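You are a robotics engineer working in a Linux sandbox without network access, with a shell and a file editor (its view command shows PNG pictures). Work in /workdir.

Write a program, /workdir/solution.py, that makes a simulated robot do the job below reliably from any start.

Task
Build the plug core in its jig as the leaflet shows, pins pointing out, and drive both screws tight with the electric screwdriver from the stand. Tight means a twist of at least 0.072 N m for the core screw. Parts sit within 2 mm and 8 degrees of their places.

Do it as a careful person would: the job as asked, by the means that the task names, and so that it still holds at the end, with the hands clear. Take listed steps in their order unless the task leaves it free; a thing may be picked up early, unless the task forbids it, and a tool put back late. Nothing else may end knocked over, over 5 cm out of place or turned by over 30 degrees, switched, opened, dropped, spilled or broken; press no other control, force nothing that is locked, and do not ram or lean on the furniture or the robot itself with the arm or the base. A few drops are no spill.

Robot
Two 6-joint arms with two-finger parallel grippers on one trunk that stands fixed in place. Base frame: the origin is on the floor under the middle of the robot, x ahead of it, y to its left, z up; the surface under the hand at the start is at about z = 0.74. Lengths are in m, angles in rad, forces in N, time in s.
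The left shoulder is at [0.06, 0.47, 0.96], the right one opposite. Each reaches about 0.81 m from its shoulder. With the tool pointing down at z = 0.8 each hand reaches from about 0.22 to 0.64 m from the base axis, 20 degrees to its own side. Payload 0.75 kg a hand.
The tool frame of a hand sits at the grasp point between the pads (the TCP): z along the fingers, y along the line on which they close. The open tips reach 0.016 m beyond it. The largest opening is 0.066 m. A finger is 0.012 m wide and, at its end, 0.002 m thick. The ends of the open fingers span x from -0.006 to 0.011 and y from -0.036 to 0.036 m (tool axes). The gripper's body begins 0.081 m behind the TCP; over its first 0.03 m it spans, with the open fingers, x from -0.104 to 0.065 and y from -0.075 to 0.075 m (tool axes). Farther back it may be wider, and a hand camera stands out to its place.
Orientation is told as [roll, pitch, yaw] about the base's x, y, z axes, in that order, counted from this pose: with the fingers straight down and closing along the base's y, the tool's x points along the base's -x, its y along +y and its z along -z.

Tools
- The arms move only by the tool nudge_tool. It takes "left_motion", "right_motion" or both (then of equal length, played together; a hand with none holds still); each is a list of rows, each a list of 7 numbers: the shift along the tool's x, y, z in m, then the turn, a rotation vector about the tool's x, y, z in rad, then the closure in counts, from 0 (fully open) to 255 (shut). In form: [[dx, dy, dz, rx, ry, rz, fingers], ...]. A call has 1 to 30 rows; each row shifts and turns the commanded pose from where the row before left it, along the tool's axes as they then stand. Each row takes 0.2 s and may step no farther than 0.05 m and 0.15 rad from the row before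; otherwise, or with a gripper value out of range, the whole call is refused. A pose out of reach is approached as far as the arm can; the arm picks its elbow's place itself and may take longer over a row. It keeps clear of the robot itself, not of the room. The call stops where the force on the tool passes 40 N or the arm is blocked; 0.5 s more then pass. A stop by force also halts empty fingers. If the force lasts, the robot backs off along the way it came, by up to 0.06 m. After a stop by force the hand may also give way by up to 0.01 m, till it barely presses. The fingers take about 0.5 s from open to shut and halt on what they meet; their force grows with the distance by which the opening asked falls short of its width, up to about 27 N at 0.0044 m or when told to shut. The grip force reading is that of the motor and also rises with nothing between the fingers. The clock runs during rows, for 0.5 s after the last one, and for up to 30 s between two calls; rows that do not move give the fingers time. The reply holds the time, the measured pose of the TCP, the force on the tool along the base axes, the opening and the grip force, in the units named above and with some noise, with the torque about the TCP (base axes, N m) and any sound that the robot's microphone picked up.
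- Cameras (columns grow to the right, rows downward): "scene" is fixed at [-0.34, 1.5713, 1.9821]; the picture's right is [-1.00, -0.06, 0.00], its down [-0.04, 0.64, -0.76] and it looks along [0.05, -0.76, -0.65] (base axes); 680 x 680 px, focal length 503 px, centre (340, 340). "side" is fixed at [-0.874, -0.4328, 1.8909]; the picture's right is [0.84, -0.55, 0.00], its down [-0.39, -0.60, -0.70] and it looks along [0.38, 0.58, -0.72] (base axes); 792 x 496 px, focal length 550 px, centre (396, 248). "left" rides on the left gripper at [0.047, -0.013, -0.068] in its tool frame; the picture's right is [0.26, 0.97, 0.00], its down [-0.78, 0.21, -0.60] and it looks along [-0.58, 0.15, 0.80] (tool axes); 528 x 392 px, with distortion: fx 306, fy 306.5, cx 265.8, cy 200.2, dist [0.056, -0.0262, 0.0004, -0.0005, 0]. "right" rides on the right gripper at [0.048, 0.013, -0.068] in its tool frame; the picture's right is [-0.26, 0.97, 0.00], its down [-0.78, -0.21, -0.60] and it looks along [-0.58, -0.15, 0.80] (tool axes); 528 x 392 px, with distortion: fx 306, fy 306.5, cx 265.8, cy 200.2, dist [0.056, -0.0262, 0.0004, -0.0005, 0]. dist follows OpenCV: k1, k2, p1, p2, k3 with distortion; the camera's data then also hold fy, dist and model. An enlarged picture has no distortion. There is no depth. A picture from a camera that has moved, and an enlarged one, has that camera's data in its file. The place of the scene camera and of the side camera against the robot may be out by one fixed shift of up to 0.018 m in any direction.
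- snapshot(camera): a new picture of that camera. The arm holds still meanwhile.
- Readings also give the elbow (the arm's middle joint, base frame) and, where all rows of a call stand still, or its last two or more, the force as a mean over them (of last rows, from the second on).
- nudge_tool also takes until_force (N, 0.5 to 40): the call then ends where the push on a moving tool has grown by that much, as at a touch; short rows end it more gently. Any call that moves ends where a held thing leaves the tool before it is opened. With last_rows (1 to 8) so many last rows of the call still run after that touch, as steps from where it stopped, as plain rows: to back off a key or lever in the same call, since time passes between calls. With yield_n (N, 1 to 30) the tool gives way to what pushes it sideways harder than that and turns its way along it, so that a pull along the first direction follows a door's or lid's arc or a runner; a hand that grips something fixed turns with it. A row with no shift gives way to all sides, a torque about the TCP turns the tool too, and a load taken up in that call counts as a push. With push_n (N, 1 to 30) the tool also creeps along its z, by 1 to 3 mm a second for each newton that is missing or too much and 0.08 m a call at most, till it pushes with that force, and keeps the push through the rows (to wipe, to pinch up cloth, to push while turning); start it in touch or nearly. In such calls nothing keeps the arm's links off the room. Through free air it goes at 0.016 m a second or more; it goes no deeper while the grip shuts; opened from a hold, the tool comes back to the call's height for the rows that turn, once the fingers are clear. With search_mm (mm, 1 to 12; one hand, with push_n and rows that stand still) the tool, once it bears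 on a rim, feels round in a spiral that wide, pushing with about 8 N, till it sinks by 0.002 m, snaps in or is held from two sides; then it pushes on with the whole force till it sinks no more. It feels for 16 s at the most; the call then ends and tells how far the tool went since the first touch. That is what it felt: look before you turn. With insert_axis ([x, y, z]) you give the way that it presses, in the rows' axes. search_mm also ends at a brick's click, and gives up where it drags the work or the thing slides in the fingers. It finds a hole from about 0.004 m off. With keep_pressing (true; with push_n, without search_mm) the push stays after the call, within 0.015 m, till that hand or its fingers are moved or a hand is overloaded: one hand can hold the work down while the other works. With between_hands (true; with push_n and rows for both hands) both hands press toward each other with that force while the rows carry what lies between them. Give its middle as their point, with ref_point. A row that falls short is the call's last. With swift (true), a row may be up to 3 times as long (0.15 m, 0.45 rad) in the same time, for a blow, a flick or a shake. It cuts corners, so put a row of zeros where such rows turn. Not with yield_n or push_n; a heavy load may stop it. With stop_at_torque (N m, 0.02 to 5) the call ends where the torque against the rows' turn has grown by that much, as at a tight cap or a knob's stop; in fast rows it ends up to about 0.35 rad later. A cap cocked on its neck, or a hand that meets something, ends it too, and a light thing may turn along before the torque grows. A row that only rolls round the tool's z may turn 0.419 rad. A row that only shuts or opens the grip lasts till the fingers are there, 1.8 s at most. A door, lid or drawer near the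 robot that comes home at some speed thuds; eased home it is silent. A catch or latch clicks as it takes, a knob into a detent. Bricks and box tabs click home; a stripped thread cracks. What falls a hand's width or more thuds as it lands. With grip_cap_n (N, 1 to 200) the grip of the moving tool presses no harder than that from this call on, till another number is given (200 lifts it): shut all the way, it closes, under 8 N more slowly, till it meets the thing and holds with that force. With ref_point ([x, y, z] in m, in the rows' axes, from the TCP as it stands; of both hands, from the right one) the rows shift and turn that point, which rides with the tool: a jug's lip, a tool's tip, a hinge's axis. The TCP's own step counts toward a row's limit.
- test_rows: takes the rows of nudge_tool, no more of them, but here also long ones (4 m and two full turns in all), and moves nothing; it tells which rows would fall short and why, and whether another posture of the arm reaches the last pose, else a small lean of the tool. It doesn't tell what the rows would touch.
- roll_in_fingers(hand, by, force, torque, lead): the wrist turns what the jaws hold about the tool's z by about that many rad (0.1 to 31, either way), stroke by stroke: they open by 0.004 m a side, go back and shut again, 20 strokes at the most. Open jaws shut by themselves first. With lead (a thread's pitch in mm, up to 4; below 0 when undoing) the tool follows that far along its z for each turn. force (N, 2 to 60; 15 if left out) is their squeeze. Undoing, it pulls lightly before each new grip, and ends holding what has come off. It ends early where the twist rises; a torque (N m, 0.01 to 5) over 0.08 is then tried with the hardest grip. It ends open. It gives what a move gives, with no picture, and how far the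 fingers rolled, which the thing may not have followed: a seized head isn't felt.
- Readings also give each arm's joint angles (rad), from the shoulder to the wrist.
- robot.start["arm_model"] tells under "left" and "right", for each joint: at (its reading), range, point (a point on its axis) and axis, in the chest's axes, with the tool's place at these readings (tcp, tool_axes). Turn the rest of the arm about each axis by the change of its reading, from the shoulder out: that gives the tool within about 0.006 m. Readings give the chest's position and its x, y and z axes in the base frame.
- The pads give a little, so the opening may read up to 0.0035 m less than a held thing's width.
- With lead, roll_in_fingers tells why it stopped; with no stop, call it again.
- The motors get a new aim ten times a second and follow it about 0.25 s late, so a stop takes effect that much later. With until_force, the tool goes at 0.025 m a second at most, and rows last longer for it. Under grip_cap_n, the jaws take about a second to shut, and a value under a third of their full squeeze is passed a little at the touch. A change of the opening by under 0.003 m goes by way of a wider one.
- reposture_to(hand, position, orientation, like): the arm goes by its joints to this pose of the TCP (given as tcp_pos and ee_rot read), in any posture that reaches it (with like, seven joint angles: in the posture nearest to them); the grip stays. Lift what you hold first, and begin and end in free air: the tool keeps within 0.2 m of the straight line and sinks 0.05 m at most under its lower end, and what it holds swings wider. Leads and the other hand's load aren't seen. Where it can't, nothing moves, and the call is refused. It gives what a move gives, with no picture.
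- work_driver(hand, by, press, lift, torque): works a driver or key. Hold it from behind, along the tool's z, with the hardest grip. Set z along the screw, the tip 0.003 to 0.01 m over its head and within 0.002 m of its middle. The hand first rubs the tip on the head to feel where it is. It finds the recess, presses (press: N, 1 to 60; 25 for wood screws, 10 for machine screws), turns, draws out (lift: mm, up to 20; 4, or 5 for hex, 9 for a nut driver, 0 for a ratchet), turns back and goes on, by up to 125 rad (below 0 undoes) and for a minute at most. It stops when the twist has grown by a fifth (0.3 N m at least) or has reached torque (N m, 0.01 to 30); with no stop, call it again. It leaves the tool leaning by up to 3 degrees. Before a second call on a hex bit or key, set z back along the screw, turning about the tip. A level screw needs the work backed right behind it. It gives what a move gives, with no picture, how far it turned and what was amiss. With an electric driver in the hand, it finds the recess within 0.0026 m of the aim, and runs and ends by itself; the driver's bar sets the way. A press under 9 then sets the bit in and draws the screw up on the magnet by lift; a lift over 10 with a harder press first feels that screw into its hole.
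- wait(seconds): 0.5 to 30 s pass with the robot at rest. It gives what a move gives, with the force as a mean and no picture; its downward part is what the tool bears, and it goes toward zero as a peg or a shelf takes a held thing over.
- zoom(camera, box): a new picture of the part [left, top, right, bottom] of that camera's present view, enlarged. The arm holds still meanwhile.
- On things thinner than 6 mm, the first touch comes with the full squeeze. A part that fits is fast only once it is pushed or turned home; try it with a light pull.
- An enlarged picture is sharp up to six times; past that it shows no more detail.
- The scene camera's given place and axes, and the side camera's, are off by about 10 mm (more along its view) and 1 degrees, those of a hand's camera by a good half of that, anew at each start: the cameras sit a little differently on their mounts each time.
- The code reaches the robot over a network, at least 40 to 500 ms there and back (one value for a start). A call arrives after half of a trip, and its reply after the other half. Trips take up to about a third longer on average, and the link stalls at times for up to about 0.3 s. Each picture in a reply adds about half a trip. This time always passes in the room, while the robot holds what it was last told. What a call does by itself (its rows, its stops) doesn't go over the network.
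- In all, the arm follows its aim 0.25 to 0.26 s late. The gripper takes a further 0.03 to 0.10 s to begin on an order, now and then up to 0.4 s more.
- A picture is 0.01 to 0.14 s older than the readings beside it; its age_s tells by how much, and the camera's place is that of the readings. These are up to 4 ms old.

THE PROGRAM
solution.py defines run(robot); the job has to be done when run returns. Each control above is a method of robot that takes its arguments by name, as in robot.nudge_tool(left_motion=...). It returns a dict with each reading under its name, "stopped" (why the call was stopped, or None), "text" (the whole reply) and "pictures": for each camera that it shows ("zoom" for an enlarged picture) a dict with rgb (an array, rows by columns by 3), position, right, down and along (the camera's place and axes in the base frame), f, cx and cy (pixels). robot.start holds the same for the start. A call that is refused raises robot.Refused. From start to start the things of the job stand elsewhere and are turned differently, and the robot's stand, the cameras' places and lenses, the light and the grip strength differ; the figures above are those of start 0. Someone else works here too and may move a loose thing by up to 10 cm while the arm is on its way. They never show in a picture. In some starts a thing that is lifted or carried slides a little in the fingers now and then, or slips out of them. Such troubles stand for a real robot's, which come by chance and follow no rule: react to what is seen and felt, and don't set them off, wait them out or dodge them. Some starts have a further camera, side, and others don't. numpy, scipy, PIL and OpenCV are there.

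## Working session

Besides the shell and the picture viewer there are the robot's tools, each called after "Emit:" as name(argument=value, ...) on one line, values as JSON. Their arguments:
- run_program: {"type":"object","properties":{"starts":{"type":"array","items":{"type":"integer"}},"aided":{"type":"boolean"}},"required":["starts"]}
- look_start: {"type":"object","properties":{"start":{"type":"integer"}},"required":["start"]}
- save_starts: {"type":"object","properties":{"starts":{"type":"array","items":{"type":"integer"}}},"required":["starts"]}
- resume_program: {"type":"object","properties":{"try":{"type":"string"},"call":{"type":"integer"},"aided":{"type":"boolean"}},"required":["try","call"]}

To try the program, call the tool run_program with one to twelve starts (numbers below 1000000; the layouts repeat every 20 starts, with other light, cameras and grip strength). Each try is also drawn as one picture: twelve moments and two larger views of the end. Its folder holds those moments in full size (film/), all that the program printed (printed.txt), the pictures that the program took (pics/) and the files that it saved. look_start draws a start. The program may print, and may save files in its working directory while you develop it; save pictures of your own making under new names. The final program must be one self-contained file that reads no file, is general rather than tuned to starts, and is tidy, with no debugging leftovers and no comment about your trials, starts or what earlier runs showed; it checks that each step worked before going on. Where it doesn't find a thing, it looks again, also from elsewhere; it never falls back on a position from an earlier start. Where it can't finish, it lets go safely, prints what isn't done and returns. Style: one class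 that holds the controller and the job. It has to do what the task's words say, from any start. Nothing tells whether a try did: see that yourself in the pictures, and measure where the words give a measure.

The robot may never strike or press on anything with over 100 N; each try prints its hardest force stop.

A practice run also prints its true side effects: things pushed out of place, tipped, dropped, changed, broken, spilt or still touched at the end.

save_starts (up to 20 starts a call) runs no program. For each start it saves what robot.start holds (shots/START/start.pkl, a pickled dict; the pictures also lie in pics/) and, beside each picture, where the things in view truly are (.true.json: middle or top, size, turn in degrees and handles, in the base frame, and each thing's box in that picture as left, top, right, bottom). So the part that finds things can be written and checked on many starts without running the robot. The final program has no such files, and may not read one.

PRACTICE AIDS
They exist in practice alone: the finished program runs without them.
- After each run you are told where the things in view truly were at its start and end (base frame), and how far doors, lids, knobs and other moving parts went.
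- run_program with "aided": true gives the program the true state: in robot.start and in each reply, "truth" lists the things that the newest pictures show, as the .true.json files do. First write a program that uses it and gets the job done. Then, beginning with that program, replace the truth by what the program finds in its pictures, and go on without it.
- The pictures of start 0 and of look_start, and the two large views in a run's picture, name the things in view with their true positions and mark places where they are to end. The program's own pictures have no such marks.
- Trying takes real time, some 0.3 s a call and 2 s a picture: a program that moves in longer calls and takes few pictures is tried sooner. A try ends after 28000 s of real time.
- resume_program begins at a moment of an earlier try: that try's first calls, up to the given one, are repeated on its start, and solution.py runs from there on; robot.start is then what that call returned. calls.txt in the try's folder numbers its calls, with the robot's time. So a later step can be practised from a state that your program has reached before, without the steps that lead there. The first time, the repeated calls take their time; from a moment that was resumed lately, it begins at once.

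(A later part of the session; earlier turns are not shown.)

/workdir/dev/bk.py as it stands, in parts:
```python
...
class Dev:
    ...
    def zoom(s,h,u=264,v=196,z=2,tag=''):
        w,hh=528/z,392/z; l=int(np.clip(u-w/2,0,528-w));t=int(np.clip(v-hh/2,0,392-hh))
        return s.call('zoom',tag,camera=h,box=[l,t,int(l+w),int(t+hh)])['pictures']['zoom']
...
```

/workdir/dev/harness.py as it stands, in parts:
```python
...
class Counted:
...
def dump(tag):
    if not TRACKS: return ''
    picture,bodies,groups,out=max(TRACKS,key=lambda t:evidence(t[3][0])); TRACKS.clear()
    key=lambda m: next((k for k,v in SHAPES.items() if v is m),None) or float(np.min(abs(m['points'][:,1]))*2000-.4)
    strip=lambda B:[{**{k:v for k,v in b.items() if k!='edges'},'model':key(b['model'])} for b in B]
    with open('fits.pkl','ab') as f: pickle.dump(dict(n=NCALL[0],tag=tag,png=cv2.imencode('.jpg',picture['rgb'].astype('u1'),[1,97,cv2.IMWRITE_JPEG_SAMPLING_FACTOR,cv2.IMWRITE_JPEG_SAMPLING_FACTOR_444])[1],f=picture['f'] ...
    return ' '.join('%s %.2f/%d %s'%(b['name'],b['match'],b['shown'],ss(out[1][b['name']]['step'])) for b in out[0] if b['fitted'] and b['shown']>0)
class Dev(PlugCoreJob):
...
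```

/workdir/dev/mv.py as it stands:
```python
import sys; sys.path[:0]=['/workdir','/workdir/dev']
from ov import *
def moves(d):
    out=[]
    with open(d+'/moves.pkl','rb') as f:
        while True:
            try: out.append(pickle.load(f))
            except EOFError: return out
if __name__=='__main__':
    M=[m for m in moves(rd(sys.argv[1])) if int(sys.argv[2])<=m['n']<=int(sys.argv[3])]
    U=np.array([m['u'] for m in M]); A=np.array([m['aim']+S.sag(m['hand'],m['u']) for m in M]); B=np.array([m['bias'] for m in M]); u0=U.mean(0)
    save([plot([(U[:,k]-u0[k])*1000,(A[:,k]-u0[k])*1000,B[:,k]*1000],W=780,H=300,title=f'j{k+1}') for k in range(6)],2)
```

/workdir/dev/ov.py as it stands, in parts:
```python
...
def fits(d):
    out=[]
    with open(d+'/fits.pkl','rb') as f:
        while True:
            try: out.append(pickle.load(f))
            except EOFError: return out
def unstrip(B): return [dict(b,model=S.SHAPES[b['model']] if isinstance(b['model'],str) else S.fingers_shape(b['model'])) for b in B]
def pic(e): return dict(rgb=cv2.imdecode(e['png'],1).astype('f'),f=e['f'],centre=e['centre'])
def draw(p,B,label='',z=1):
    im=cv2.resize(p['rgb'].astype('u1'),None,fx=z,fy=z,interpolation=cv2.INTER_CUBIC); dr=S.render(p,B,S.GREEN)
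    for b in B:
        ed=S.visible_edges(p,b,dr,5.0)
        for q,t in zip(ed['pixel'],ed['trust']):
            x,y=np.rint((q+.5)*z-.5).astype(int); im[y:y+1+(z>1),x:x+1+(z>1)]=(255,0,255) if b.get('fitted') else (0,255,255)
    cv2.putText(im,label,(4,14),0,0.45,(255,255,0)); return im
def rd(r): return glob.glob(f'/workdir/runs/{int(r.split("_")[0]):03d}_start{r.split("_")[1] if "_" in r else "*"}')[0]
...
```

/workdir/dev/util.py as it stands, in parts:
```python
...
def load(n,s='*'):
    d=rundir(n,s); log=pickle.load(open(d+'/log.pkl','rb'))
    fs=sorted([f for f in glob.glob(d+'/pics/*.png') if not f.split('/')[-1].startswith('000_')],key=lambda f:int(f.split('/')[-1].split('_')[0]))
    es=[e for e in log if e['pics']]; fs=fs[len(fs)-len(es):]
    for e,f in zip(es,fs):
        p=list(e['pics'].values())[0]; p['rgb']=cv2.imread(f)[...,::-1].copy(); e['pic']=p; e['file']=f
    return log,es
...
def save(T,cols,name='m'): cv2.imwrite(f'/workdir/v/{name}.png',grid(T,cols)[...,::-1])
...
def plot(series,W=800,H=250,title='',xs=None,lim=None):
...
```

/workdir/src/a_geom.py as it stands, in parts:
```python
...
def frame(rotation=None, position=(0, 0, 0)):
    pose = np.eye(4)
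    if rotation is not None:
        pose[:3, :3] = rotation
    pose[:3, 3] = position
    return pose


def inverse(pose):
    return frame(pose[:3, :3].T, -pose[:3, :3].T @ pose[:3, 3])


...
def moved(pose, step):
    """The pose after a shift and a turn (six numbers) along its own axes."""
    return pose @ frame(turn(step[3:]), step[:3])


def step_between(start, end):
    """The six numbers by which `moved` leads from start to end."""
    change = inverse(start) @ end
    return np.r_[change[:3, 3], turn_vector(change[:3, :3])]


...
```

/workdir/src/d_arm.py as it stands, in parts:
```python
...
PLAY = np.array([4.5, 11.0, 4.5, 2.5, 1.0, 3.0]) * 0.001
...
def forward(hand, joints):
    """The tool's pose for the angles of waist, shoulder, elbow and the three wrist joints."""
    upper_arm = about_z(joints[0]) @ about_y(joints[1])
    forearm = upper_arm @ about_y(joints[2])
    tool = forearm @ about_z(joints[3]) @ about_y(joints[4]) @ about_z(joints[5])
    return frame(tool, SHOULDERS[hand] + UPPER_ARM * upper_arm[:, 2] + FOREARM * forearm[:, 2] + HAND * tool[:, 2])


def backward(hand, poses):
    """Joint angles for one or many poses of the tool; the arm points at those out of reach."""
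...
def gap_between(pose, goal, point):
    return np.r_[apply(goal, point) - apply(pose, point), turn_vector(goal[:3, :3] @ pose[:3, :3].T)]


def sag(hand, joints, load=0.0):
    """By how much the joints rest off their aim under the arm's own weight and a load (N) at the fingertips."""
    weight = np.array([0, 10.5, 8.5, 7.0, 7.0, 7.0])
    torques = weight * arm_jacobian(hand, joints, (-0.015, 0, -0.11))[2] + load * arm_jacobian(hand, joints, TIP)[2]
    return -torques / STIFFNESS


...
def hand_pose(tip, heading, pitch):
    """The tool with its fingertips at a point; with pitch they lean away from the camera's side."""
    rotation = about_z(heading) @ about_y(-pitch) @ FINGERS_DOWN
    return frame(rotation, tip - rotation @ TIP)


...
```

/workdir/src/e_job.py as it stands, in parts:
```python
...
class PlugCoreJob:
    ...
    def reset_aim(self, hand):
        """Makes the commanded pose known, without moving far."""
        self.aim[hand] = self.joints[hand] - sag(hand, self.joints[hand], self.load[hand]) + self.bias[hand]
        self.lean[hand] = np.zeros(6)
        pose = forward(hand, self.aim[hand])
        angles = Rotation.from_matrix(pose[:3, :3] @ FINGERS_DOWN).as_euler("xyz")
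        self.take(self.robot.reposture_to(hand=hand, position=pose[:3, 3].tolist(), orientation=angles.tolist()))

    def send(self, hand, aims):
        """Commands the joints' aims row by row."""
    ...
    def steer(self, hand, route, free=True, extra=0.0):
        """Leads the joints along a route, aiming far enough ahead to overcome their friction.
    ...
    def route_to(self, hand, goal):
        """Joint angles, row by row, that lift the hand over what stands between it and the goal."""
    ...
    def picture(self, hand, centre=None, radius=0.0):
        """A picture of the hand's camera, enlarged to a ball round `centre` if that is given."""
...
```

View /workdir/v/m.png

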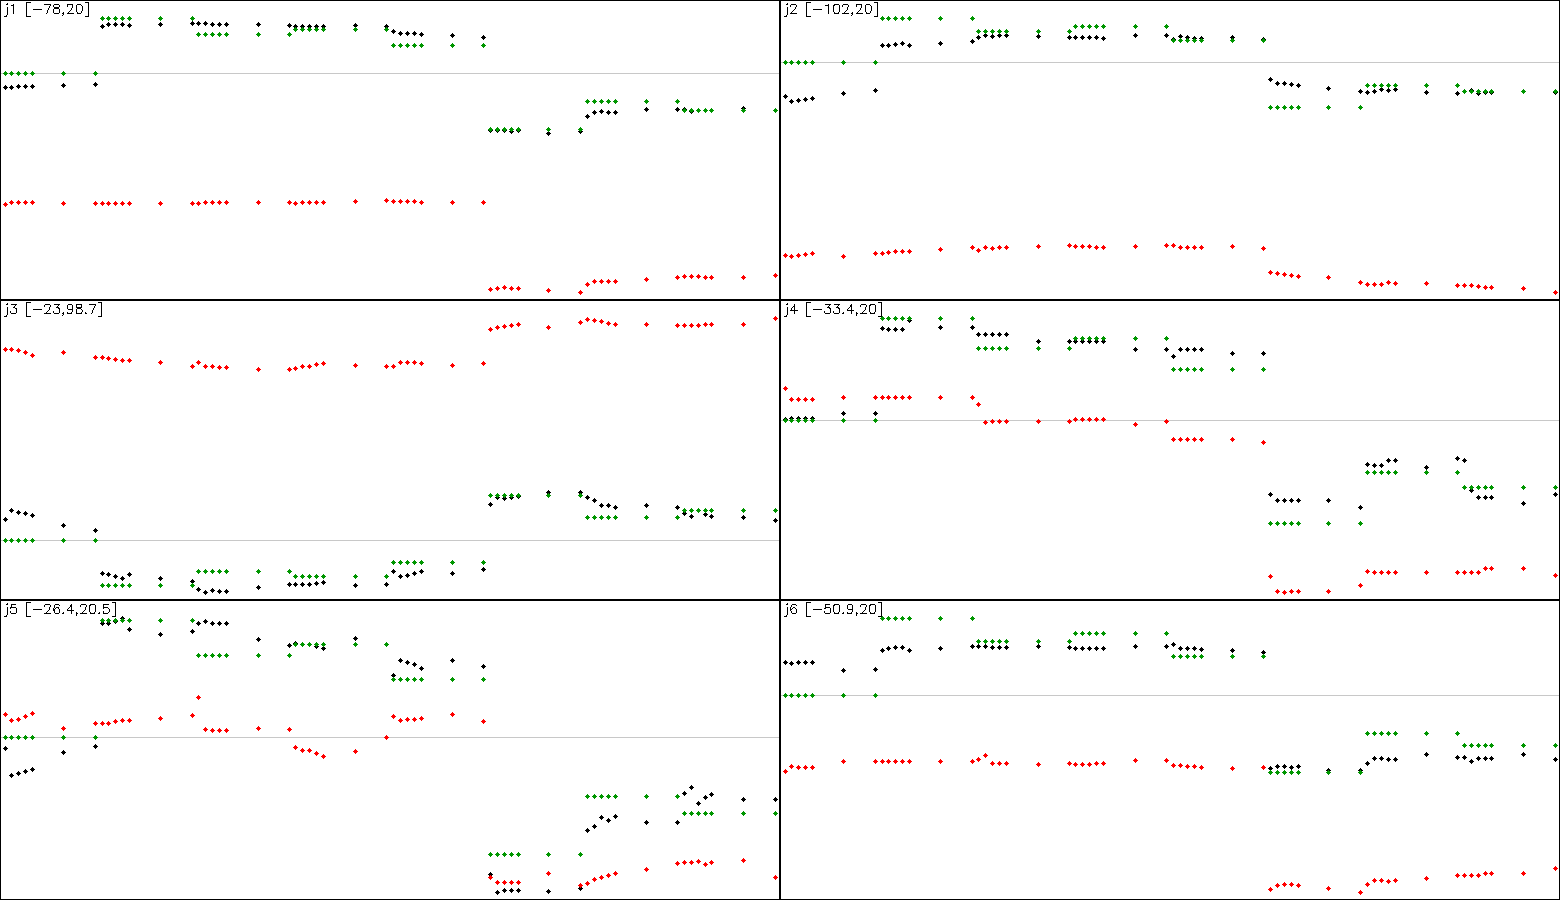

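```bash
cd /workdir && python - <<'E'
import sys; sys.path[:0]=['dev']
from mv import *
np.set_printoptions(precision=1)
o=pickle.load(open(rd('28_22')+'/out.pkl','rb')); h='right'; a0=o[0]['aim']
p0=S.forward(h,a0+S.sag(h,a0))
for m in o[:35]: print('%.1f'%m['t'],int(round((m['aim']-a0)[0]*1000)),(m['u']-S.sag(h,m['u'])-m['aim'])*1000,S.gap_between(p0,S.forward(h,m['u']),S.TIP)*1000)
E
```

```text
5.5 0 [ -4.7 -15.    9.2   0.2  -1.8   8.4] [  1.8  -1.9   5.7   7.4  -4.3 -12.9]
6.2 0 [ -4.8 -17.2  13.2   0.5  -6.4   8.3] [  1.8  -1.8   5.8   9.9  -5.6 -12.7]
7.0 0 [ -4.7 -16.8  12.5   0.5  -6.1   8.4] [  1.8  -1.7   5.8   9.9  -5.6 -12.7]
7.8 0 [ -4.6 -16.5  11.8   0.5  -5.7   8.5] [  1.8  -1.6   5.8   9.9  -5.6 -12.7]
8.6 0 [ -4.5 -16.1  11.1   0.5  -5.4   8.6] [  1.8  -1.5   5.8   9.9  -5.6 -12.7]
12.2 0 [ -4.2 -13.6   6.4   1.3  -2.5   6.5] [  1.8  -1.    5.8   9.6  -4.7 -10.7]
15.8 0 [ -3.9 -12.5   4.3   1.3  -1.5   6.8] [  1.8  -0.7   5.8   9.6  -4.7 -10.7]
16.6 20 [ -2.9 -12.4   5.1  -2.1  -0.4  -8.3] [-11.3   7.1  -0.    1.4  21.1   1.2]
17.3 20 [ -2.4 -12.1   4.8  -2.2  -0.5  -7.8] [-11.5   7.3  -0.1   1.4  21.1   1.2]
18.1 20 [ -2.3 -11.7   4.1  -2.2  -0.1  -7.7] [-11.5   7.4  -0.1   1.4  21.1   1.2]
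18.9 20 [ -2.2 -11.4   3.2  -2.2   0.5  -7.7] [-11.5   7.5  -0.    1.4  21.1   1.2]
19.7 20 [ -2.7 -12.2   4.6  -0.5  -1.5  -8.5] [-11.5   7.7  -0.    3.3  21.7   1.4]
23.3 20 [ -2.3 -11.3   3.1  -1.8  -2.3  -7.8] [-11.2   8.1  -0.    3.9  19.8   1.4]
26.9 20 [ -1.8 -10.3   1.5  -1.8  -1.8  -7.4] [-11.3   8.4  -0.1   3.9  19.8   1.4]
27.6 14 [ 3.9 -2.5 -7.9  2.8  5.6 -1.4] [-10.6   8.5  -0.1   3.3  18.5   1.3]
28.4 14 [ 3.9 -1.7 -9.   2.8  5.9 -1.5] [-10.5   8.6  -0.2   3.3  18.5   1.3]
29.2 14 [ 3.8 -2.1 -8.2  2.8  5.6 -1.5] [-10.5   8.5  -0.2   3.3  18.5   1.3]
30.0 14 [ 3.6 -1.8 -8.6  2.8  5.5 -1.7] [-10.4   8.5  -0.3   3.3  18.5   1.3]
30.8 14 [ 3.6 -1.8 -8.6  2.8  5.5 -1.7] [-10.4   8.5  -0.3   3.3  18.5   1.3]
34.4 14 [ 3.6 -2.3 -6.9  1.5  2.7 -1.3] [-10.1   8.5  -0.5   3.9  16.6   1.3]
38.0 14 [ 3.2 -2.6 -5.5  1.5  1.7 -1.6] [-10.    8.3  -0.7   3.9  16.6   1.3]
38.7 16 [ 1.  -4.9 -3.7 -0.5  0.2 -3.9] [-9.9  8.2 -0.5  3.9 16.6  1.3]
39.5 16 [ 1.  -4.8 -3.5 -0.5 -0.1 -3.9] [-9.9  8.2 -0.6  3.9 16.6  1.3]
40.3 16 [ 1.  -4.8 -3.5 -0.5 -0.1 -3.9] [-9.9  8.2 -0.6  3.9 16.6  1.3]
41.1 16 [ 1.  -4.7 -3.3 -0.5 -0.4 -3.9] [-9.9  8.2 -0.7  3.9 16.6  1.3]
41.9 16 [ 0.9 -5.1 -2.6 -0.5 -0.7 -4. ] [-9.9  8.1 -0.7  3.9 16.6  1.3]
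45.5 16 [ 1.2 -3.9 -4.2 -2.1  0.9 -3.3] [-9.8  7.9 -0.9  2.  16.   1.1]
49.1 16 [ 1.  -3.7 -3.4 -2.1  0.  -3.5] [-9.7  7.8 -1.2  2.  16.   1.1]
49.9 10 [ 5.2  0.4 -3.7  2.5  0.6  3.3] [-8.8  7.  -1.8  2.6 14.1 -0.8]
50.6 10 [ 4.5  1.8 -6.2  3.9  3.2  2.2] [-8.7  6.8 -1.9  2.  16.  -0.9]
51.4 10 [ 4.4  1.4 -5.4  3.9  2.9  2.1] [-8.7  6.7 -1.9  2.  16.  -0.9]
52.2 10 [ 4.3  1.  -4.7  3.9  2.5  2. ] [-8.7  6.6 -1.9  2.  16.  -0.9]
53.0 10 [ 4.2  0.7 -3.8  3.9  1.9  2. ] [-8.7  6.5 -2.   2.  16.  -0.9]
56.6 10 [ 3.6  1.1 -4.9  3.1  3.2  1.5] [-8.3  6.2 -1.9  1.1 15.7 -0.9]
60.1 10 [ 3.1  0.3 -3.1  3.1  2.1  1.1] [-8.2  5.9 -2.   1.1 15.7 -0.9]
```

```bash
cd /workdir && python - <<'E'
import sys; sys.path[:0]=['dev']
from mv import *
np.set_printoptions(precision=1)
for s in (22,24,26):
  for f in sorted(glob.glob(rd(f'27_{s}')+'/state*.pkl'))[:7]:
    d=pickle.load(open(f,'rb')); r=d['reading']; h='right'
    R=Ro.from_euler('xyz',r[h+'_ee_rot']).as_matrix()@S.FINGERS_DOWN
    q=np.array(r[h+'_joint angles']); u=S.backward(h,S.frame(R,r[h+'_tcp_pos']))
    print(s,r[h+'_ee_rot'],q[2],(q[[0,1,3,4,5,6]]-u)*1000,S.gap_between(S.forward(h,q[[0,1,3,4,5,6]]),S.frame(R,r[h+'_tcp_pos']),np.zeros(3))*1000)
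print(r['text'][:900])
E
```

```text
22 [-0.058, 0.651, 3.11] 0.0 [   0.8 -195.1  194.6   -0.4    0.2    0.3] [ 17.9  23.1 -52.   -0.1   0.4  -0.5]
22 [-0.028, 0.619, 3.077] 0.0 [   0.3 -195.5  195.1   -1.5   -1.7   -0.1] [ 17.2  23.7 -52.1  -0.8   1.9  -2. ]
22 [-0.016, 0.726, -3.124] 0.0 [  -0.2 -195.8  195.1   -0.3    1.6    1.1] [ 28.2  38.6 -36.   -0.5   1.7   1.5]
22 [0.014, 1.162, 3.119] 0.0 [   0.4 -195.8  194.7   -0.8    0.4   -0.4] [ 12.2  21.1 -54.9  -0.    1.2  -0.8]
22 [-0.096, 1.164, -1.726] 0.0 [  -1.3 -196.   195.3    0.3    1.4   -2.5] [ 27.6  31.2 -43.   -1.8   2.6   0.1]
22 [0.043, -0.016, -0.002] 0.0 [  -1.1 -194.7  194.3    1.4    2.5   -2.6] [ 56.2 -13.4  15.7  -1.8  -1.6  -1.6]
22 [0.042, 0.263, 0.786] 0.0 [  -0.8 -195.3  195.7   -0.9    0.7    0.7] [ 29.6  31.7 -41.1   1.5  -0.1   1.1]
24 [0.037, 0.047, -3.133] 0.0 [  -0.8 -196.6  197.    -1.1   -1.7   -1.2] [ 22.7  27.3 -48.2  -0.2   1.5  -0.9]
24 [0.044, -0.03, -0.002] 0.0 [  -0.6 -196.   195.2    1.4    1.1   -1.7] [ 25.2  28.4 -46.5  -0.7  -1.1  -0.5]
24 [0.024, 0.149, 3.115] 0.0 [  -0.9 -194.8  194.1   -0.2    1.2   -1.4] [ 23.7  30.8 -45.3   0.7  -0.2  -0.3]
24 [0.056, 0.071, -1.574] 0.0 [   0.9 -196.8  195.5    0.8   -1.    -1.2] [ 24.5  27.4 -47.4  -2.1   1.   -1.8]
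24 [0.038, 0.017, -1.567] 0.0 [   0.1 -195.6  195.7    1.1   -0.3   -1.5] [ 27.5  29.  -44.4  -0.8  -0.6  -1.1]
24 [-0.056, -0.032, 1.592] 0.0 [  -0.3 -195.   194.2   -0.1    2.2   -1.7] [ 23.8  28.2 -47.1   1.3  -0.8  -1.4]
24 [-0.011, 0.007, 3.021] 0.0 [  -0.  -195.5  194.6   -2.8    0.9    1.5] [ 43.   29.9 -28.5   1.4   1.1  -0.6]
26 [0.012, 0.223, -1.561] 0.0 [  -0.5 -196.5  196.3    0.3    0.5   -1.9] [ 22.4  26.1 -49.3   0.1  -0.   -1.4]
26 [-0.089, 0.187, -3.138] 0.0 [   0.5 -195.6  195.8   -1.5    0.5   -0.5] [ 21.2  28.5 -48.1   1.5   0.8  -1.4]
26 [-0.065, 0.227, 3.123] 0.0 [  -0.1 -196.7  194.8   -0.5   -0.1    0.4] [ 20.6  30.5 -47.6  -1.5   1.5   0.3]
26 [0.012, 0.234, -3.122] 0.0 [   0.5 -196.2  195.3   -1.     1.2    1.2] [ 17.4  25.9 -51.4   0.5   0.7   0.5]
26 [-0.045, 0.115, 3.133] 0.0 [   1.3 -195.3  196.2   -0.4   -0.2    0.7] [ 20.3  26.4 -49.4   0.7  -0.1  -0.8]
26 [0.019, -0.011, 0.022] 0.0 [  -0.3 -196.1  195.6   -0.2    1.6   -1.4] [ 56.4 -13.5  15.5  -0.1  -1.2  -1.1]
26 [-0.007, -0.014, 2.403] 0.0 [   0.7 -195.9  195.7   -2.3    0.4    1.4] [ 41.2  39.1 -18.9   1.4   1.   -0.9]
time_s: 83.3
left_tcp_pos: [0.3092, 0.5203, 1.049]
left_ee_rot: [-0.032, -0.04, 0.004]
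left_contact_force: [1.0, -0.1, 0.9]
left_ft_torque: [0.03, 0.03, -0.02]
left_width: 0.0658
left_finger_force: 0.0
left_joint angles: [-0.232, -0.367, 0.0, 1.981, 0.04, 1.496, -0.232]
left_elbow: [0.0076, 0.4571, 1.2626]
right_tcp_pos: [0.3141, -0.2263, 0.843]
right_ee_rot: [-0.007, -0.014, 2.403]
right_contact_force: [1.3, 0.7, 0.2]
right_ft_torque: [0.01, 0.05, 0.02]
right_width: 0.0661
right_finger_force: 0.1
right_joint angles: [0.757, 0.223, 0.0, 2.063, 0.017, 0.85, -1.658]
right_elbow: [0.1486, -0.3867, 1.2379]
right joints allow a turn about the tool's z of: [4.712, -1.396]
chest position: [0.0002, -0.0002, 0.9599]
chest axes: [[1.0, 0.0, 0.0], [0.0, 1.0, 0.0], [0.0, 0.0, 1.0]]
```

```bash
cd /workdir && cat > dev/t9.py <<'E'
def run(robot):
    j=Dev(Counted(robot)); h='right'; out=[]; rng=np.random.default_rng(1)
    j.reset_aim(h)
    for P in (hand_pose((0.36,-0.05,0.85),0.3,-0.1),hand_pose((0.30,-0.2,0.84),1.0,-0.1)):
        j.steer(h,j.route_to(h,P))
        a0=j.aim[h].copy(); d=np.zeros(6)
        for k in range(110):
            if k%4!=3: d=0.8*d+rng.normal(size=6)*PLAY**0.5*0.11
            a=a0+d; j.send(h,[a]); e=dict(aim=a.copy(),u=j.joints[h].copy(),r={k:v for k,v in j.reading.items() if k not in('pictures','truth')})
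            if k<12: j.picture(h); e['z']=j.robot.zoom(camera=h,box=[200,150,300,225])['pictures']['zoom']; del e['z']['rgb']
            out.append(e)
    pickle.dump(out,open('out.pkl','wb'))
E
sed -i 's/if k<12: j.picture(h); e/if k<14: e/' dev/t9.py; ./mk t9
```

```text
(no output)
```

Emit:
run_program(starts=[22,39], aided=true)

```text
start 22: the program ran to its end; ended at 188 s after 251 calls; force stops 0; side effects: none; picture: runs/029_start22/film.png
truly, at the start (base frame, m): core shell middle [0.426, 0.254, 0.75], turned -149.0 degrees; core cover middle [0.46, 0.173, 0.752], turned -59.0 degrees; contact fork middle [0.4, -0.082, 0.752], turned -87.0 degrees; contact fork middle [0.403, -0.134, 0.752], turned -87.0 degrees; divider middle [0.407, -0.188, 0.752], turned -87.0 degrees; thermal cutout middle [0.468, -0.263, 0.748], turned 56.0 degrees; prong carrier middle [0.359, -0.124, 0.752], turned -87.0 degrees; core screw middle [0.362, -0.169, 0.755], turned -87.0 degrees; core screw middle [0.363, -0.201, 0.755], turned -87.0 degrees; electric cross screwdriver middle [0.589, -0.23, 0.899], turned -90.0 degrees; core parts holder middle [0.382, -0.135, 0.745], turned -87.0 degrees; shell tray middle [0.435, 0.214, 0.747], turned -59.0 degrees; way bar (green end pushed in: it drives in; red: o middle [0.584, -0.23, 0.848], slid to 0.005 (shut -0.005, open 0.005); electric cross screwdriver shaft middle [0.59, -0.23, 0.795], turned to 0.0 degrees (shut 0.0, open 360.0)
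truly, at the end (base frame, m): core shell middle [0.426, 0.254, 0.75], turned -149.0 degrees; core cover middle [0.46, 0.173, 0.752], turned -59.0 degrees; contact fork middle [0.4, -0.082, 0.752], turned -87.0 degrees; contact fork middle [0.403, -0.134, 0.752], turned -87.0 degrees; divider middle [0.407, -0.188, 0.752], turned -87.0 degrees; thermal cutout middle [0.468, -0.263, 0.748], turned 56.0 degrees; prong carrier middle [0.359, -0.124, 0.752], turned -87.0 degrees; core screw middle [0.362, -0.169, 0.755], turned -87.0 degrees; core screw middle [0.363, -0.201, 0.755], turned -87.0 degrees; core parts holder middle [0.382, -0.135, 0.745], turned -87.0 degrees; way bar (green end pushed in: it drives in; red: o middle [0.584, -0.23, 0.848], slid to 0.005 (shut -0.005, open 0.005); electric cross screwdriver middle [0.589, -0.23, 0.899], turned -90.0 degrees; shell tray middle [0.435, 0.214, 0.747], turned -59.0 degrees
truly, parts that move: way bar (green end pushed in: it drives in; red: o slides from -5 (shut) to 5 (open) mm: 5 at the start, 5 to 5 on the way, 5 at the end; electric cross screwdriver shaft turns from 0 (shut) to 360 (open) degrees: 0 at the start, 0 to 0 on the way, 0 at the end

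start 39: the program ran to its end; ended at 182 s after 251 calls; force stops 0; side effects: none; picture: runs/029_start39/film.png
truly, at the start (base frame, m): core shell middle [0.464, 0.205, 0.75], turned -167.0 degrees; core cover middle [0.417, 0.104, 0.752], turned -157.0 degrees; contact fork middle [0.387, -0.198, 0.752], turned -59.0 degrees; contact fork middle [0.413, -0.243, 0.752], turned -59.0 degrees; divider middle [0.441, -0.289, 0.752], turned -59.0 degrees; thermal cutout middle [0.56, 0.048, 0.748], turned -90.0 degrees; prong carrier middle [0.369, -0.254, 0.752], turned -59.0 degrees; core screw middle [0.392, -0.293, 0.755], turned -59.0 degrees; core screw middle [0.408, -0.32, 0.755], turned -59.0 degrees; core parts holder middle [0.394, -0.254, 0.745], turned -59.0 degrees; electric cross screwdriver middle [0.589, -0.28, 0.899], turned -90.0 degrees; way bar (green end pushed in: it drives in; red: o middle [0.584, -0.28, 0.848], slid to 0.005 (shut -0.005, open 0.005); shell tray middle [0.449, 0.174, 0.747], turned -109.0 degrees; electric cross screwdriver shaft middle [0.59, -0.28, 0.795], turned to 0.0 degrees (shut 0.0, open 360.0); cord inlet middle [0.425, 0.407, 0.755], turned -90.0 degrees
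truly, at the end (base frame, m): core shell middle [0.464, 0.205, 0.75], turned -167.0 degrees; core cover middle [0.417, 0.104, 0.752], turned -157.0 degrees; contact fork middle [0.387, -0.198, 0.752], turned -59.0 degrees; contact fork middle [0.413, -0.243, 0.752], turned -59.0 degrees; divider middle [0.441, -0.289, 0.752], turned -59.0 degrees; thermal cutout middle [0.56, 0.048, 0.748], turned -90.0 degrees; prong carrier middle [0.369, -0.254, 0.752], turned -59.0 degrees; core screw middle [0.392, -0.293, 0.755], turned -59.0 degrees; core parts holder middle [0.394, -0.254, 0.745], turned -59.0 degrees; way bar (green end pushed in: it drives in; red: o middle [0.584, -0.28, 0.848], slid to 0.005 (shut -0.005, open 0.005); electric cross screwdriver middle [0.589, -0.28, 0.899], turned -90.0 degrees; shell tray middle [0.449, 0.174, 0.747], turned -109.0 degrees; cord inlet middle [0.425, 0.407, 0.755], turned -90.0 degrees
truly, parts that move: way bar (green end pushed in: it drives in; red: o slides from -5 (shut) to 5 (open) mm: 5 at the start, 5 to 5 on the way, 5 at the end; electric cross screwdriver shaft turns from 0 (shut) to 360 (open) degrees: 0 at the start, 0 to 0 on the way, 0 at the end
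```

```bash
cd /workdir && cat > dev/p1.py <<'E'
import sys; sys.path[:0]=['/workdir/dev']
from mv import *
np.set_printoptions(precision=2); h='right'; I=[0,1,3,4,5,6]; OFF=np.arctan2(.06,.3)*np.array([0,1,-1,0,0,0])
def data(s): return pickle.load(open(rd(f'29_{s}')+'/out.pkl','rb'))
if __name__=='__main__':
  T=[]
  for s in (22,39):
    o=data(s); U=np.array([m['u'] for m in o]); Q=np.array([m['r'][h+'_joint angles'] for m in o])[:,I]+OFF
    Z=[i for i,m in enumerate(o) if 'z' in m]
    C=[S.frame(Ro.from_matrix(np.c_[o[i]['z']['right'],o[i]['z']['down'],o[i]['z']['along']]).as_matrix(),o[i]['z']['position']) for i in Z]
    m0=S.inverse(S.forward(h,U[Z[0]]))@C[0]; m0=S.moved(m0,np.mean([S.step_between(m0,S.inverse(S.forward(h,U[i]))@c) for i,c in zip(Z,C)],0))
    V=np.array([S.backward(h,c@S.inverse(m0)) for c in C])
    print(s,'u-v',(U[Z]-V).std(0)*1000,'q-v',(Q[Z]-V).std(0)*1000,'q-u',(Q-U).std(0)*1000,(Q-U)[:110].mean(0)*1000,(Q-U)[110:].mean(0)*1000)
    print(o[0]['z']['position'],o[0]['z']['right'],np.std([m['r']['chest position'] for m in o],0)*1000)
    print(np.round(Q[20:32]*1000-Q[20]*1000).astype(int).T); print(np.round(U[20:32]*1000-U[20]*1000,1).T)
E
python dev/p1.py
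```

```text
22 u-v [0.6  0.96 1.5  0.67 1.26 0.82] q-v [0.9  1.   1.53 0.61 0.83 0.7 ] q-u [0.71 0.94 1.21 0.91 1.18 0.97] [-0.12  2.09 -2.77  0.61  1.51 -1.05] [ 0.03  1.71 -1.92 -0.13  0.95 -0.54]
[ 0.32 -0.05  0.93] [-0.05  1.   -0.03] [0. 0. 0.]
[[  0   0   0   0   3   5  10  12   5   0  -2  -2]
 [  0   0   7   7   7   7   7   7   7   7   7   5]
 [  0  -2  -5  -5  -4  -4 -12 -14 -18 -19 -19 -18]
 [  0   0   0   0   2   4   5   5   5   4   5   5]
 [  0   4   2   0  -3  -3   6   7   7   2  -1  -1]
 [  0  -2  -2  -2   0   5   5   5   9   9   9   9]]
[[  0.    0.   -0.   -0.1   3.3   3.7  11.2  10.8   4.4  -1.5  -1.9  -1.9]
 [  0.    1.    7.    7.    7.6   6.2   7.2   6.4   6.6   7.4   5.9   5.7]
 [  0.   -2.7  -5.6  -4.5  -4.7  -1.7 -13.5 -13.7 -17.6 -19.5 -16.2 -16.5]
 [  0.    1.    0.7   0.7   2.1   2.9   4.8   6.4   6.4   3.    5.5   5.4]
 [  0.    3.4   1.7   0.7  -1.9  -5.2   6.6   6.5   6.6   2.6  -4.5  -3.9]
 [  0.   -1.   -2.2  -2.4   0.8   6.9   7.8   7.2   7.9   9.6   8.6   8.6]]
39 u-v [0.44 1.2  2.06 0.62 1.46 0.86] q-v [0.71 0.95 1.52 0.59 1.   0.65] q-u [0.78 0.88 1.17 0.93 1.09 1.  ] [-0.1   1.97 -2.38  0.45  1.1  -0.81] [-0.06  1.57 -1.98 -0.1   1.08 -0.49]
[ 0.32 -0.05  0.93] [-0.04  1.   -0.04] [0. 0. 0.]
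[[  0   0   0   0   7   9   9   9   5   0  -1  -1]
 [  0   1   3   5   5   5   5   5   5   5   5   3]
 [  0  -5  -3  -3  -3  -3  -8  -8  -8  -8  -8  -8]
 [  0   2   3   3   3   5   5   5  -2  -2   3   3]
 [  0  -4  -5  -5  -2 -11  -4  -4  -9 -11  -9  -9]
 [  0   0   0   0   0   6   7   7  14  14  13  13]]
[[  0.   -0.4  -0.2  -0.6   7.    7.2   8.8   8.9   4.1  -1.8  -2.6  -3.1]
 [  0.    1.9   4.3   5.4   5.8   4.9   5.8   5.9   3.9   3.9   5.6   5.2]
 [  0.   -5.3  -4.   -4.9  -5.5  -3.8 -10.  -10.9  -8.2  -8.1 -11.6 -11.5]
 [  0.    2.1   3.5   4.6   3.    4.6   3.5   3.5  -0.5  -2.2   3.7   4.6]
 [  0.   -4.2  -6.3  -4.8   0.1 -11.4  -4.3  -3.5  -8.8 -11.5  -6.4  -6.7]
 [  0.   -0.6   1.1   0.6   1.4   4.3   6.4   6.5  11.3  12.7  11.   10.4]]
```

```bash
cd /workdir && cat > dev/p2.py <<'E'
from p1 import *
o=data(22); U=np.array([m['u'] for m in o]); Q=np.array([m['r'][h+'_joint angles'] for m in o])[:,I]+OFF; A=np.array([m['aim'] for m in o])
Z=list(range(14))
C=[S.frame(Ro.from_matrix(np.c_[o[i]['z']['right'],o[i]['z']['down'],o[i]['z']['along']]).as_matrix(),o[i]['z']['position']) for i in Z]
m0=S.inverse(S.forward(h,U[Z[0]]))@C[0]; m0=S.moved(m0,np.mean([S.step_between(m0,S.inverse(S.forward(h,U[i]))@c) for i,c in zip(Z,C)],0))
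V=np.array([S.backward(h,c@S.inverse(m0)) for c in C])
np.set_printoptions(precision=1)
print(list(o[0]['z']['position']),list(o[0]['z']['right']))
for k in range(6): print('a',(A[Z,k]-A[0,k])*1000,'\nv',(V[:,k]-V[0,k])*1000,'\nq',(Q[Z,k]-V[0,k])*1000)
P=np.array([o[i]['r'][h+'_tcp_pos'] for i in Z]); PV=np.array([(c@S.inverse(m0))[:3,3] for c in C]); print(((P-PV)*1000).T.round(2))
E=np.array([o[i]['r'][h+'_ee_rot'] for i in Z]); EV=np.array([Ro.from_matrix((c@S.inverse(m0))[:3,:3]@S.FINGERS_DOWN).as_euler('xyz') for c in C]); print((E*1000).T,(EV*1000).T,sep='\n')
E
python dev/p2.py
```

```text
[np.float64(0.3229), np.float64(-0.0471), np.float64(0.9337)] [np.float64(-0.0453), np.float64(0.9985), np.float64(-0.0314)]
a [  0.   -4.5  -9.5  -9.5 -13.9 -31.6 -10.2 -10.2 -12.5 -11.   -4.9  -4.9   2.    1.5] 
v [  0.    0.3   0.1   0.1  -4.8 -23.6  -5.7  -5.8  -5.6  -5.5  -4.1  -4.1   4.1   4.8] 
q [  0.1   0.1   0.1   0.1  -4.9 -23.9  -6.9  -4.9  -4.9  -6.9  -4.9  -4.9   4.1   4.1]
a [  0.    4.8   0.1   0.1  -4.8 -27.5 -36.8 -36.8 -50.3 -53.  -34.  -34.  -41.5 -31.9] 
v [  0.    5.4   6.3   6.5   6.4   2.3 -11.4 -11.8 -20.1 -25.3 -26.2 -26.  -25.7 -26.8] 
q [  0.7   6.7   7.7   7.7   9.7   2.7  -9.3 -11.3 -19.3 -23.3 -25.3 -25.3 -25.3 -25.3]
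a [ 0.   2.2 -2.3 -2.3 -2.3 -3.6 -6.1 -6.1 -4.2 -4.5 -1.8 -1.8  4.9 -3.8] 
v [ 0.   0.  -0.9 -1.7 -2.2 -5.2 -3.9 -3.9 -4.2 -4.5 -2.1 -2.7 -3.1 -1.4] 
q [-1.8 -1.8 -3.8 -5.8 -5.8 -5.8 -5.8 -5.8 -5.8 -5.8 -3.8 -3.8 -3.8 -3.8]
a [ 0.   3.1  7.2  7.2  5.7  3.6 15.6 15.6 14.5 13.6  7.8  7.8  7.5  1.4] 
v [ 0.  -0.1  1.1  1.2  1.2  2.9  9.7  9.7 10.9 10.8  8.2  7.6  5.7  5.8] 
q [ 1.7  1.7  1.7  1.7  1.7  2.7  9.7  9.7 11.7 11.7  9.7  8.7  6.7  6.7]
a [ 0.  -0.5 -0.9 -0.9  3.1  2.6  3.7  3.7 -1.9 -2.   0.3  0.3 -4.8 -3.7] 
v [ 0.   0.1  3.2  3.4  6.3  5.5 -1.2 -1.   2.1 -0.2  2.3  2.6  0.8 -0.1] 
q [ 1.2  1.2  4.2  4.2  7.2  6.2 -0.8 -0.8  2.2  1.2  1.2  2.2  1.2  1.2]
a [ 0.   2.8 -0.1 -0.1  5.5  5.1  7.6  7.6  1.4 -2.5 -5.5 -5.5 -6.9 -8.8] 
v [ 0.  -0.6 -0.4 -0.3 -0.1  2.2  5.8  6.1  6.4  2.8 -3.2 -3.4 -4.1 -6.4] 
q [-1.3 -1.3 -1.3 -1.3 -1.3  0.7  4.7  5.7  5.7  2.7 -4.3 -4.3 -4.3 -8.3]
[[-0.1 -0.2 -0.1 -0.1 -0.1  0.   0.5  0.  -0.1 -0.1  0.2 -0.  -0.2  0.1]
 [ 0.1 -0.   0.1  0.1  0.2 -0.1 -0.4 -0.  -0.2 -0.1  0.3  0.1  0.  -0. ]
 [ 0.1  0.3  0.1  0.  -0.1 -0.1  0.1 -0.   0.4 -0.7 -0.3 -0.   0.2  0.1]]
[[ -5.  -9.  -9.  -9. -10.  -5.  11.  12.  16.  19.  17.  15.  16.  16.]
 [103. 108. 110. 110. 112. 107.  94.  94.  91.  86.  86.  86.  84.  84.]
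 [302. 302. 302. 302. 297. 276. 288. 290. 290. 293. 300. 302. 311. 315.]]
[[ -5.5  -8.7  -9.5  -9.3 -10.6  -4.8  11.2  11.4  15.6  20.5  16.6  16.1  15.7  16.2]
 [103.  107.4 110.6 110.3 112.2 106.7  95.1  94.9  91.1  84.7  86.4  86.   83.4  83.2]
 [302.  302.5 302.  301.8 296.7 275.8 289.6 289.3 289.5 293.5 301.3 301.6 310.8 313.7]]
```

```bash
cd /workdir && cat > dev/p3.py <<'E'
from p1 import *
T=[]
D=[]
for s in (22,39):
    o=data(s)
    for sl in (slice(0,110),slice(110,220)):
        oo=o[sl]; U=np.array([m['u'] for m in oo]); Q=np.array([m['r'][h+'_joint angles'] for m in oo])[:,I]+OFF; Q-=(Q-U).mean(0); A=np.array([m['aim']+S.sag(h,m['u']) for m in oo]); D.append((A,(U+Q)/2))
for k in range(6):
    im=np.full((300,520,3),255,'u1'); sc=(12,7,12,20,20,12)[k]
    for (A,U),c in zip(D,((0,0,0),(255,0,0),(0,150,0),(0,0,255))):
        x=(A[1:,k]-U[:-1,k])*1000; y=(A[1:,k]-U[1:,k])*1000
        for a,b in zip(x,y): cv2.circle(im,(int(260+a*sc),int(150-b*sc)),2,c,-1)
    for v in range(-40,41,5): cv2.line(im,(0,150-v*sc),(520,150-v*sc),(210,210,210) if v else (0,0,0)); cv2.line(im,(260+v*sc,0),(260+v*sc,300),(210,210,210) if v else (0,0,0))
    cv2.putText(im,f'j{k+1}',(4,14),0,.5,(0,0,0)); T.append(im)
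save(T,3)
E
python dev/p3.py
```

```text
(no output)
```

View /workdir/v/m.png

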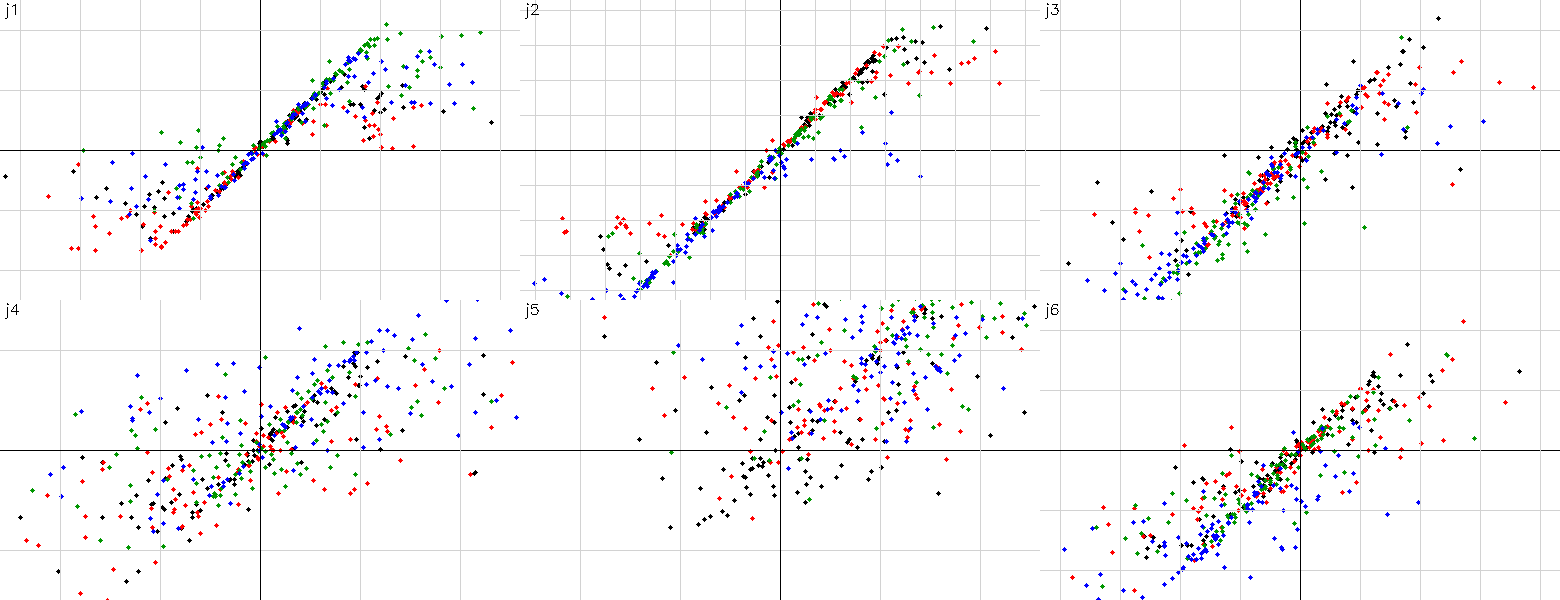

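```bash
cd /workdir && cat > dev/p4.py <<'E'
from p3 import *
T=[]
for k in (4,3):
  X=[];Y=[]
  for A,U in D:
    L=(A-U)*1000; dA=np.diff(A,axis=0)*1000; dU=np.diff(U,axis=0)*1000
    if k==4: T.append(plot([L[:,4],L[:,2],L[:,1]],W=780,H=300,lim=(-25,25)))
    X.append(np.c_[dA,np.delete(dU,k,1)]); Y.append(dU[:,k])
  X=np.vstack(X);Y=np.concatenate(Y); w=np.linalg.lstsq(X,Y,rcond=None)[0]; print(k,w,Y.std(),(Y-X@w).std())
  z=np.abs(X[:,:6]).sum(1)<1.5; print('still rows',Y[z].std(),np.percentile(abs(Y[z]),[50,75,90,97]))
save(T,2)
E
python dev/p4.py
```

```text
4 [-0.06 -0.09  0.05 -0.03  0.78 -0.06  0.05  0.15 -0.22 -0.    0.08] 4.025381661812501 3.0474431385968757
still rows 1.7202354989759052 [0.43 1.23 3.05 5.02]
3 [ 0.11 -0.02  0.    0.68 -0.01  0.12 -0.19  0.04 -0.   -0.   -0.27] 4.010772811643167 2.279922995249416
still rows 0.8733328124281372 [0.12 0.63 1.27 2.22]
```

View /workdir/v/m.png

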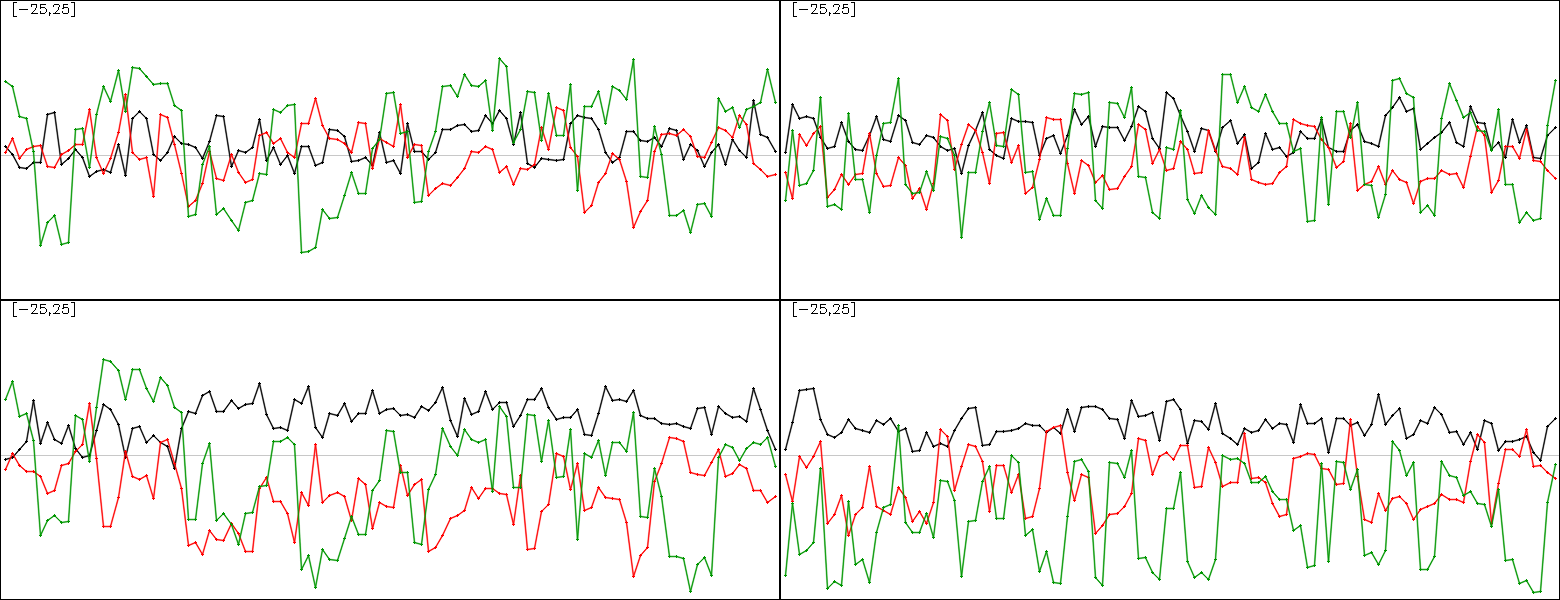

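```bash
cd /workdir && ./lg 27_24 203 231 260 "CHECK|MAP|TRUTH|approach|travel" | sed -E 's/[12]fork [^)]*\)//g; s/divider [^)]*\)//'; ./lg 27_24 312 334 200 "CHECK|MAP|TRUTH|travel" | head -8;  python - <<'E'
import sys; sys.path[:0]=['dev']
from ov import *
T=[]
for r,ns in (('27_24',(212,213,214,225,226,227,319,320,321,333)),('27_25',(52,70))):
    T+=[draw(pic(e),unstrip(e['out']),f"{e['n']} "+' '.join('%s %.2f'%(b['name'][-6:],b['match']) for b in e['out'] if b['fitted'] and b['shown']>0)) for e in fits(rd(r)) if e['n'] in ns]
save(T,3)
E
```

```text
[206]study r cutout 0.96/235 (-0.4 -2.2 -0.2|0.0 0.1 -0.8)
[212]study r cutout 1.00/400 (-0.3 0.1 -1.0|0.1 0.3 -0.7)
[217]pinch cutout 12 11.0
[223]study r jig 0.76/772 (1.5 -0.2 0.1|0.1 -0.2 -0.5) cutout 0.96/235 (-2.3 -1.0 -0.7|2.3 -0.4 -1.2) shell 0.81/714 (-1.2 -0.1|0.3) 
[226]study r jig 0.71/770 (-1.7 -0.1 1.0|-0.2 -0.1 -0.3) cutout 0.86/340 (-0.2 0.2 -0.8|0.6 0.1 0.2) shell 0.73/1046 (0.4 0.1|-0.4)  
[230]stir (0.0 0.7 0.3|0.1 0.2 -0.2) [2.5, 3.2, -0.4]
[231]stir (-0.4 0.5 -4.1|0.0 0.1 -0.2) [-0.8, -0.8, 3.1]
[314]study r holder 1.00/335 (-0.5 -0.1 -0.2|-0.0 -0.1 0.1) 1screw 0.97/95 (-0.2 0.5|0.0) 2screw 0.99/135 (-0.3 0.7|-0.2)
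[318]approach 3 (0.3 0.4 1.0|-0.1 0.1 -0.2)
[319]study r holder 1.00/220 (-0.2 0.6 1.2|-0.0 -0.0 -0.0) 1screw 0.96/175 (0.5 0.4|-0.2) 2screw 0.89/205 (-0.2 0.6|0.2)
[324]approach 5 (-0.4 0.2 -0.1|-0.2 0.2 0.2)
[326]pinch 1screw 8.6 15.2
[326]MISHAP the fingers missed the 1screw
[328]approach 2 (1.5 0.9 0.6|0.2 -0.4 0.2)
[329]approach 1 (-0.7 1.5 1.0|0.3 0.1 -0.2)
```

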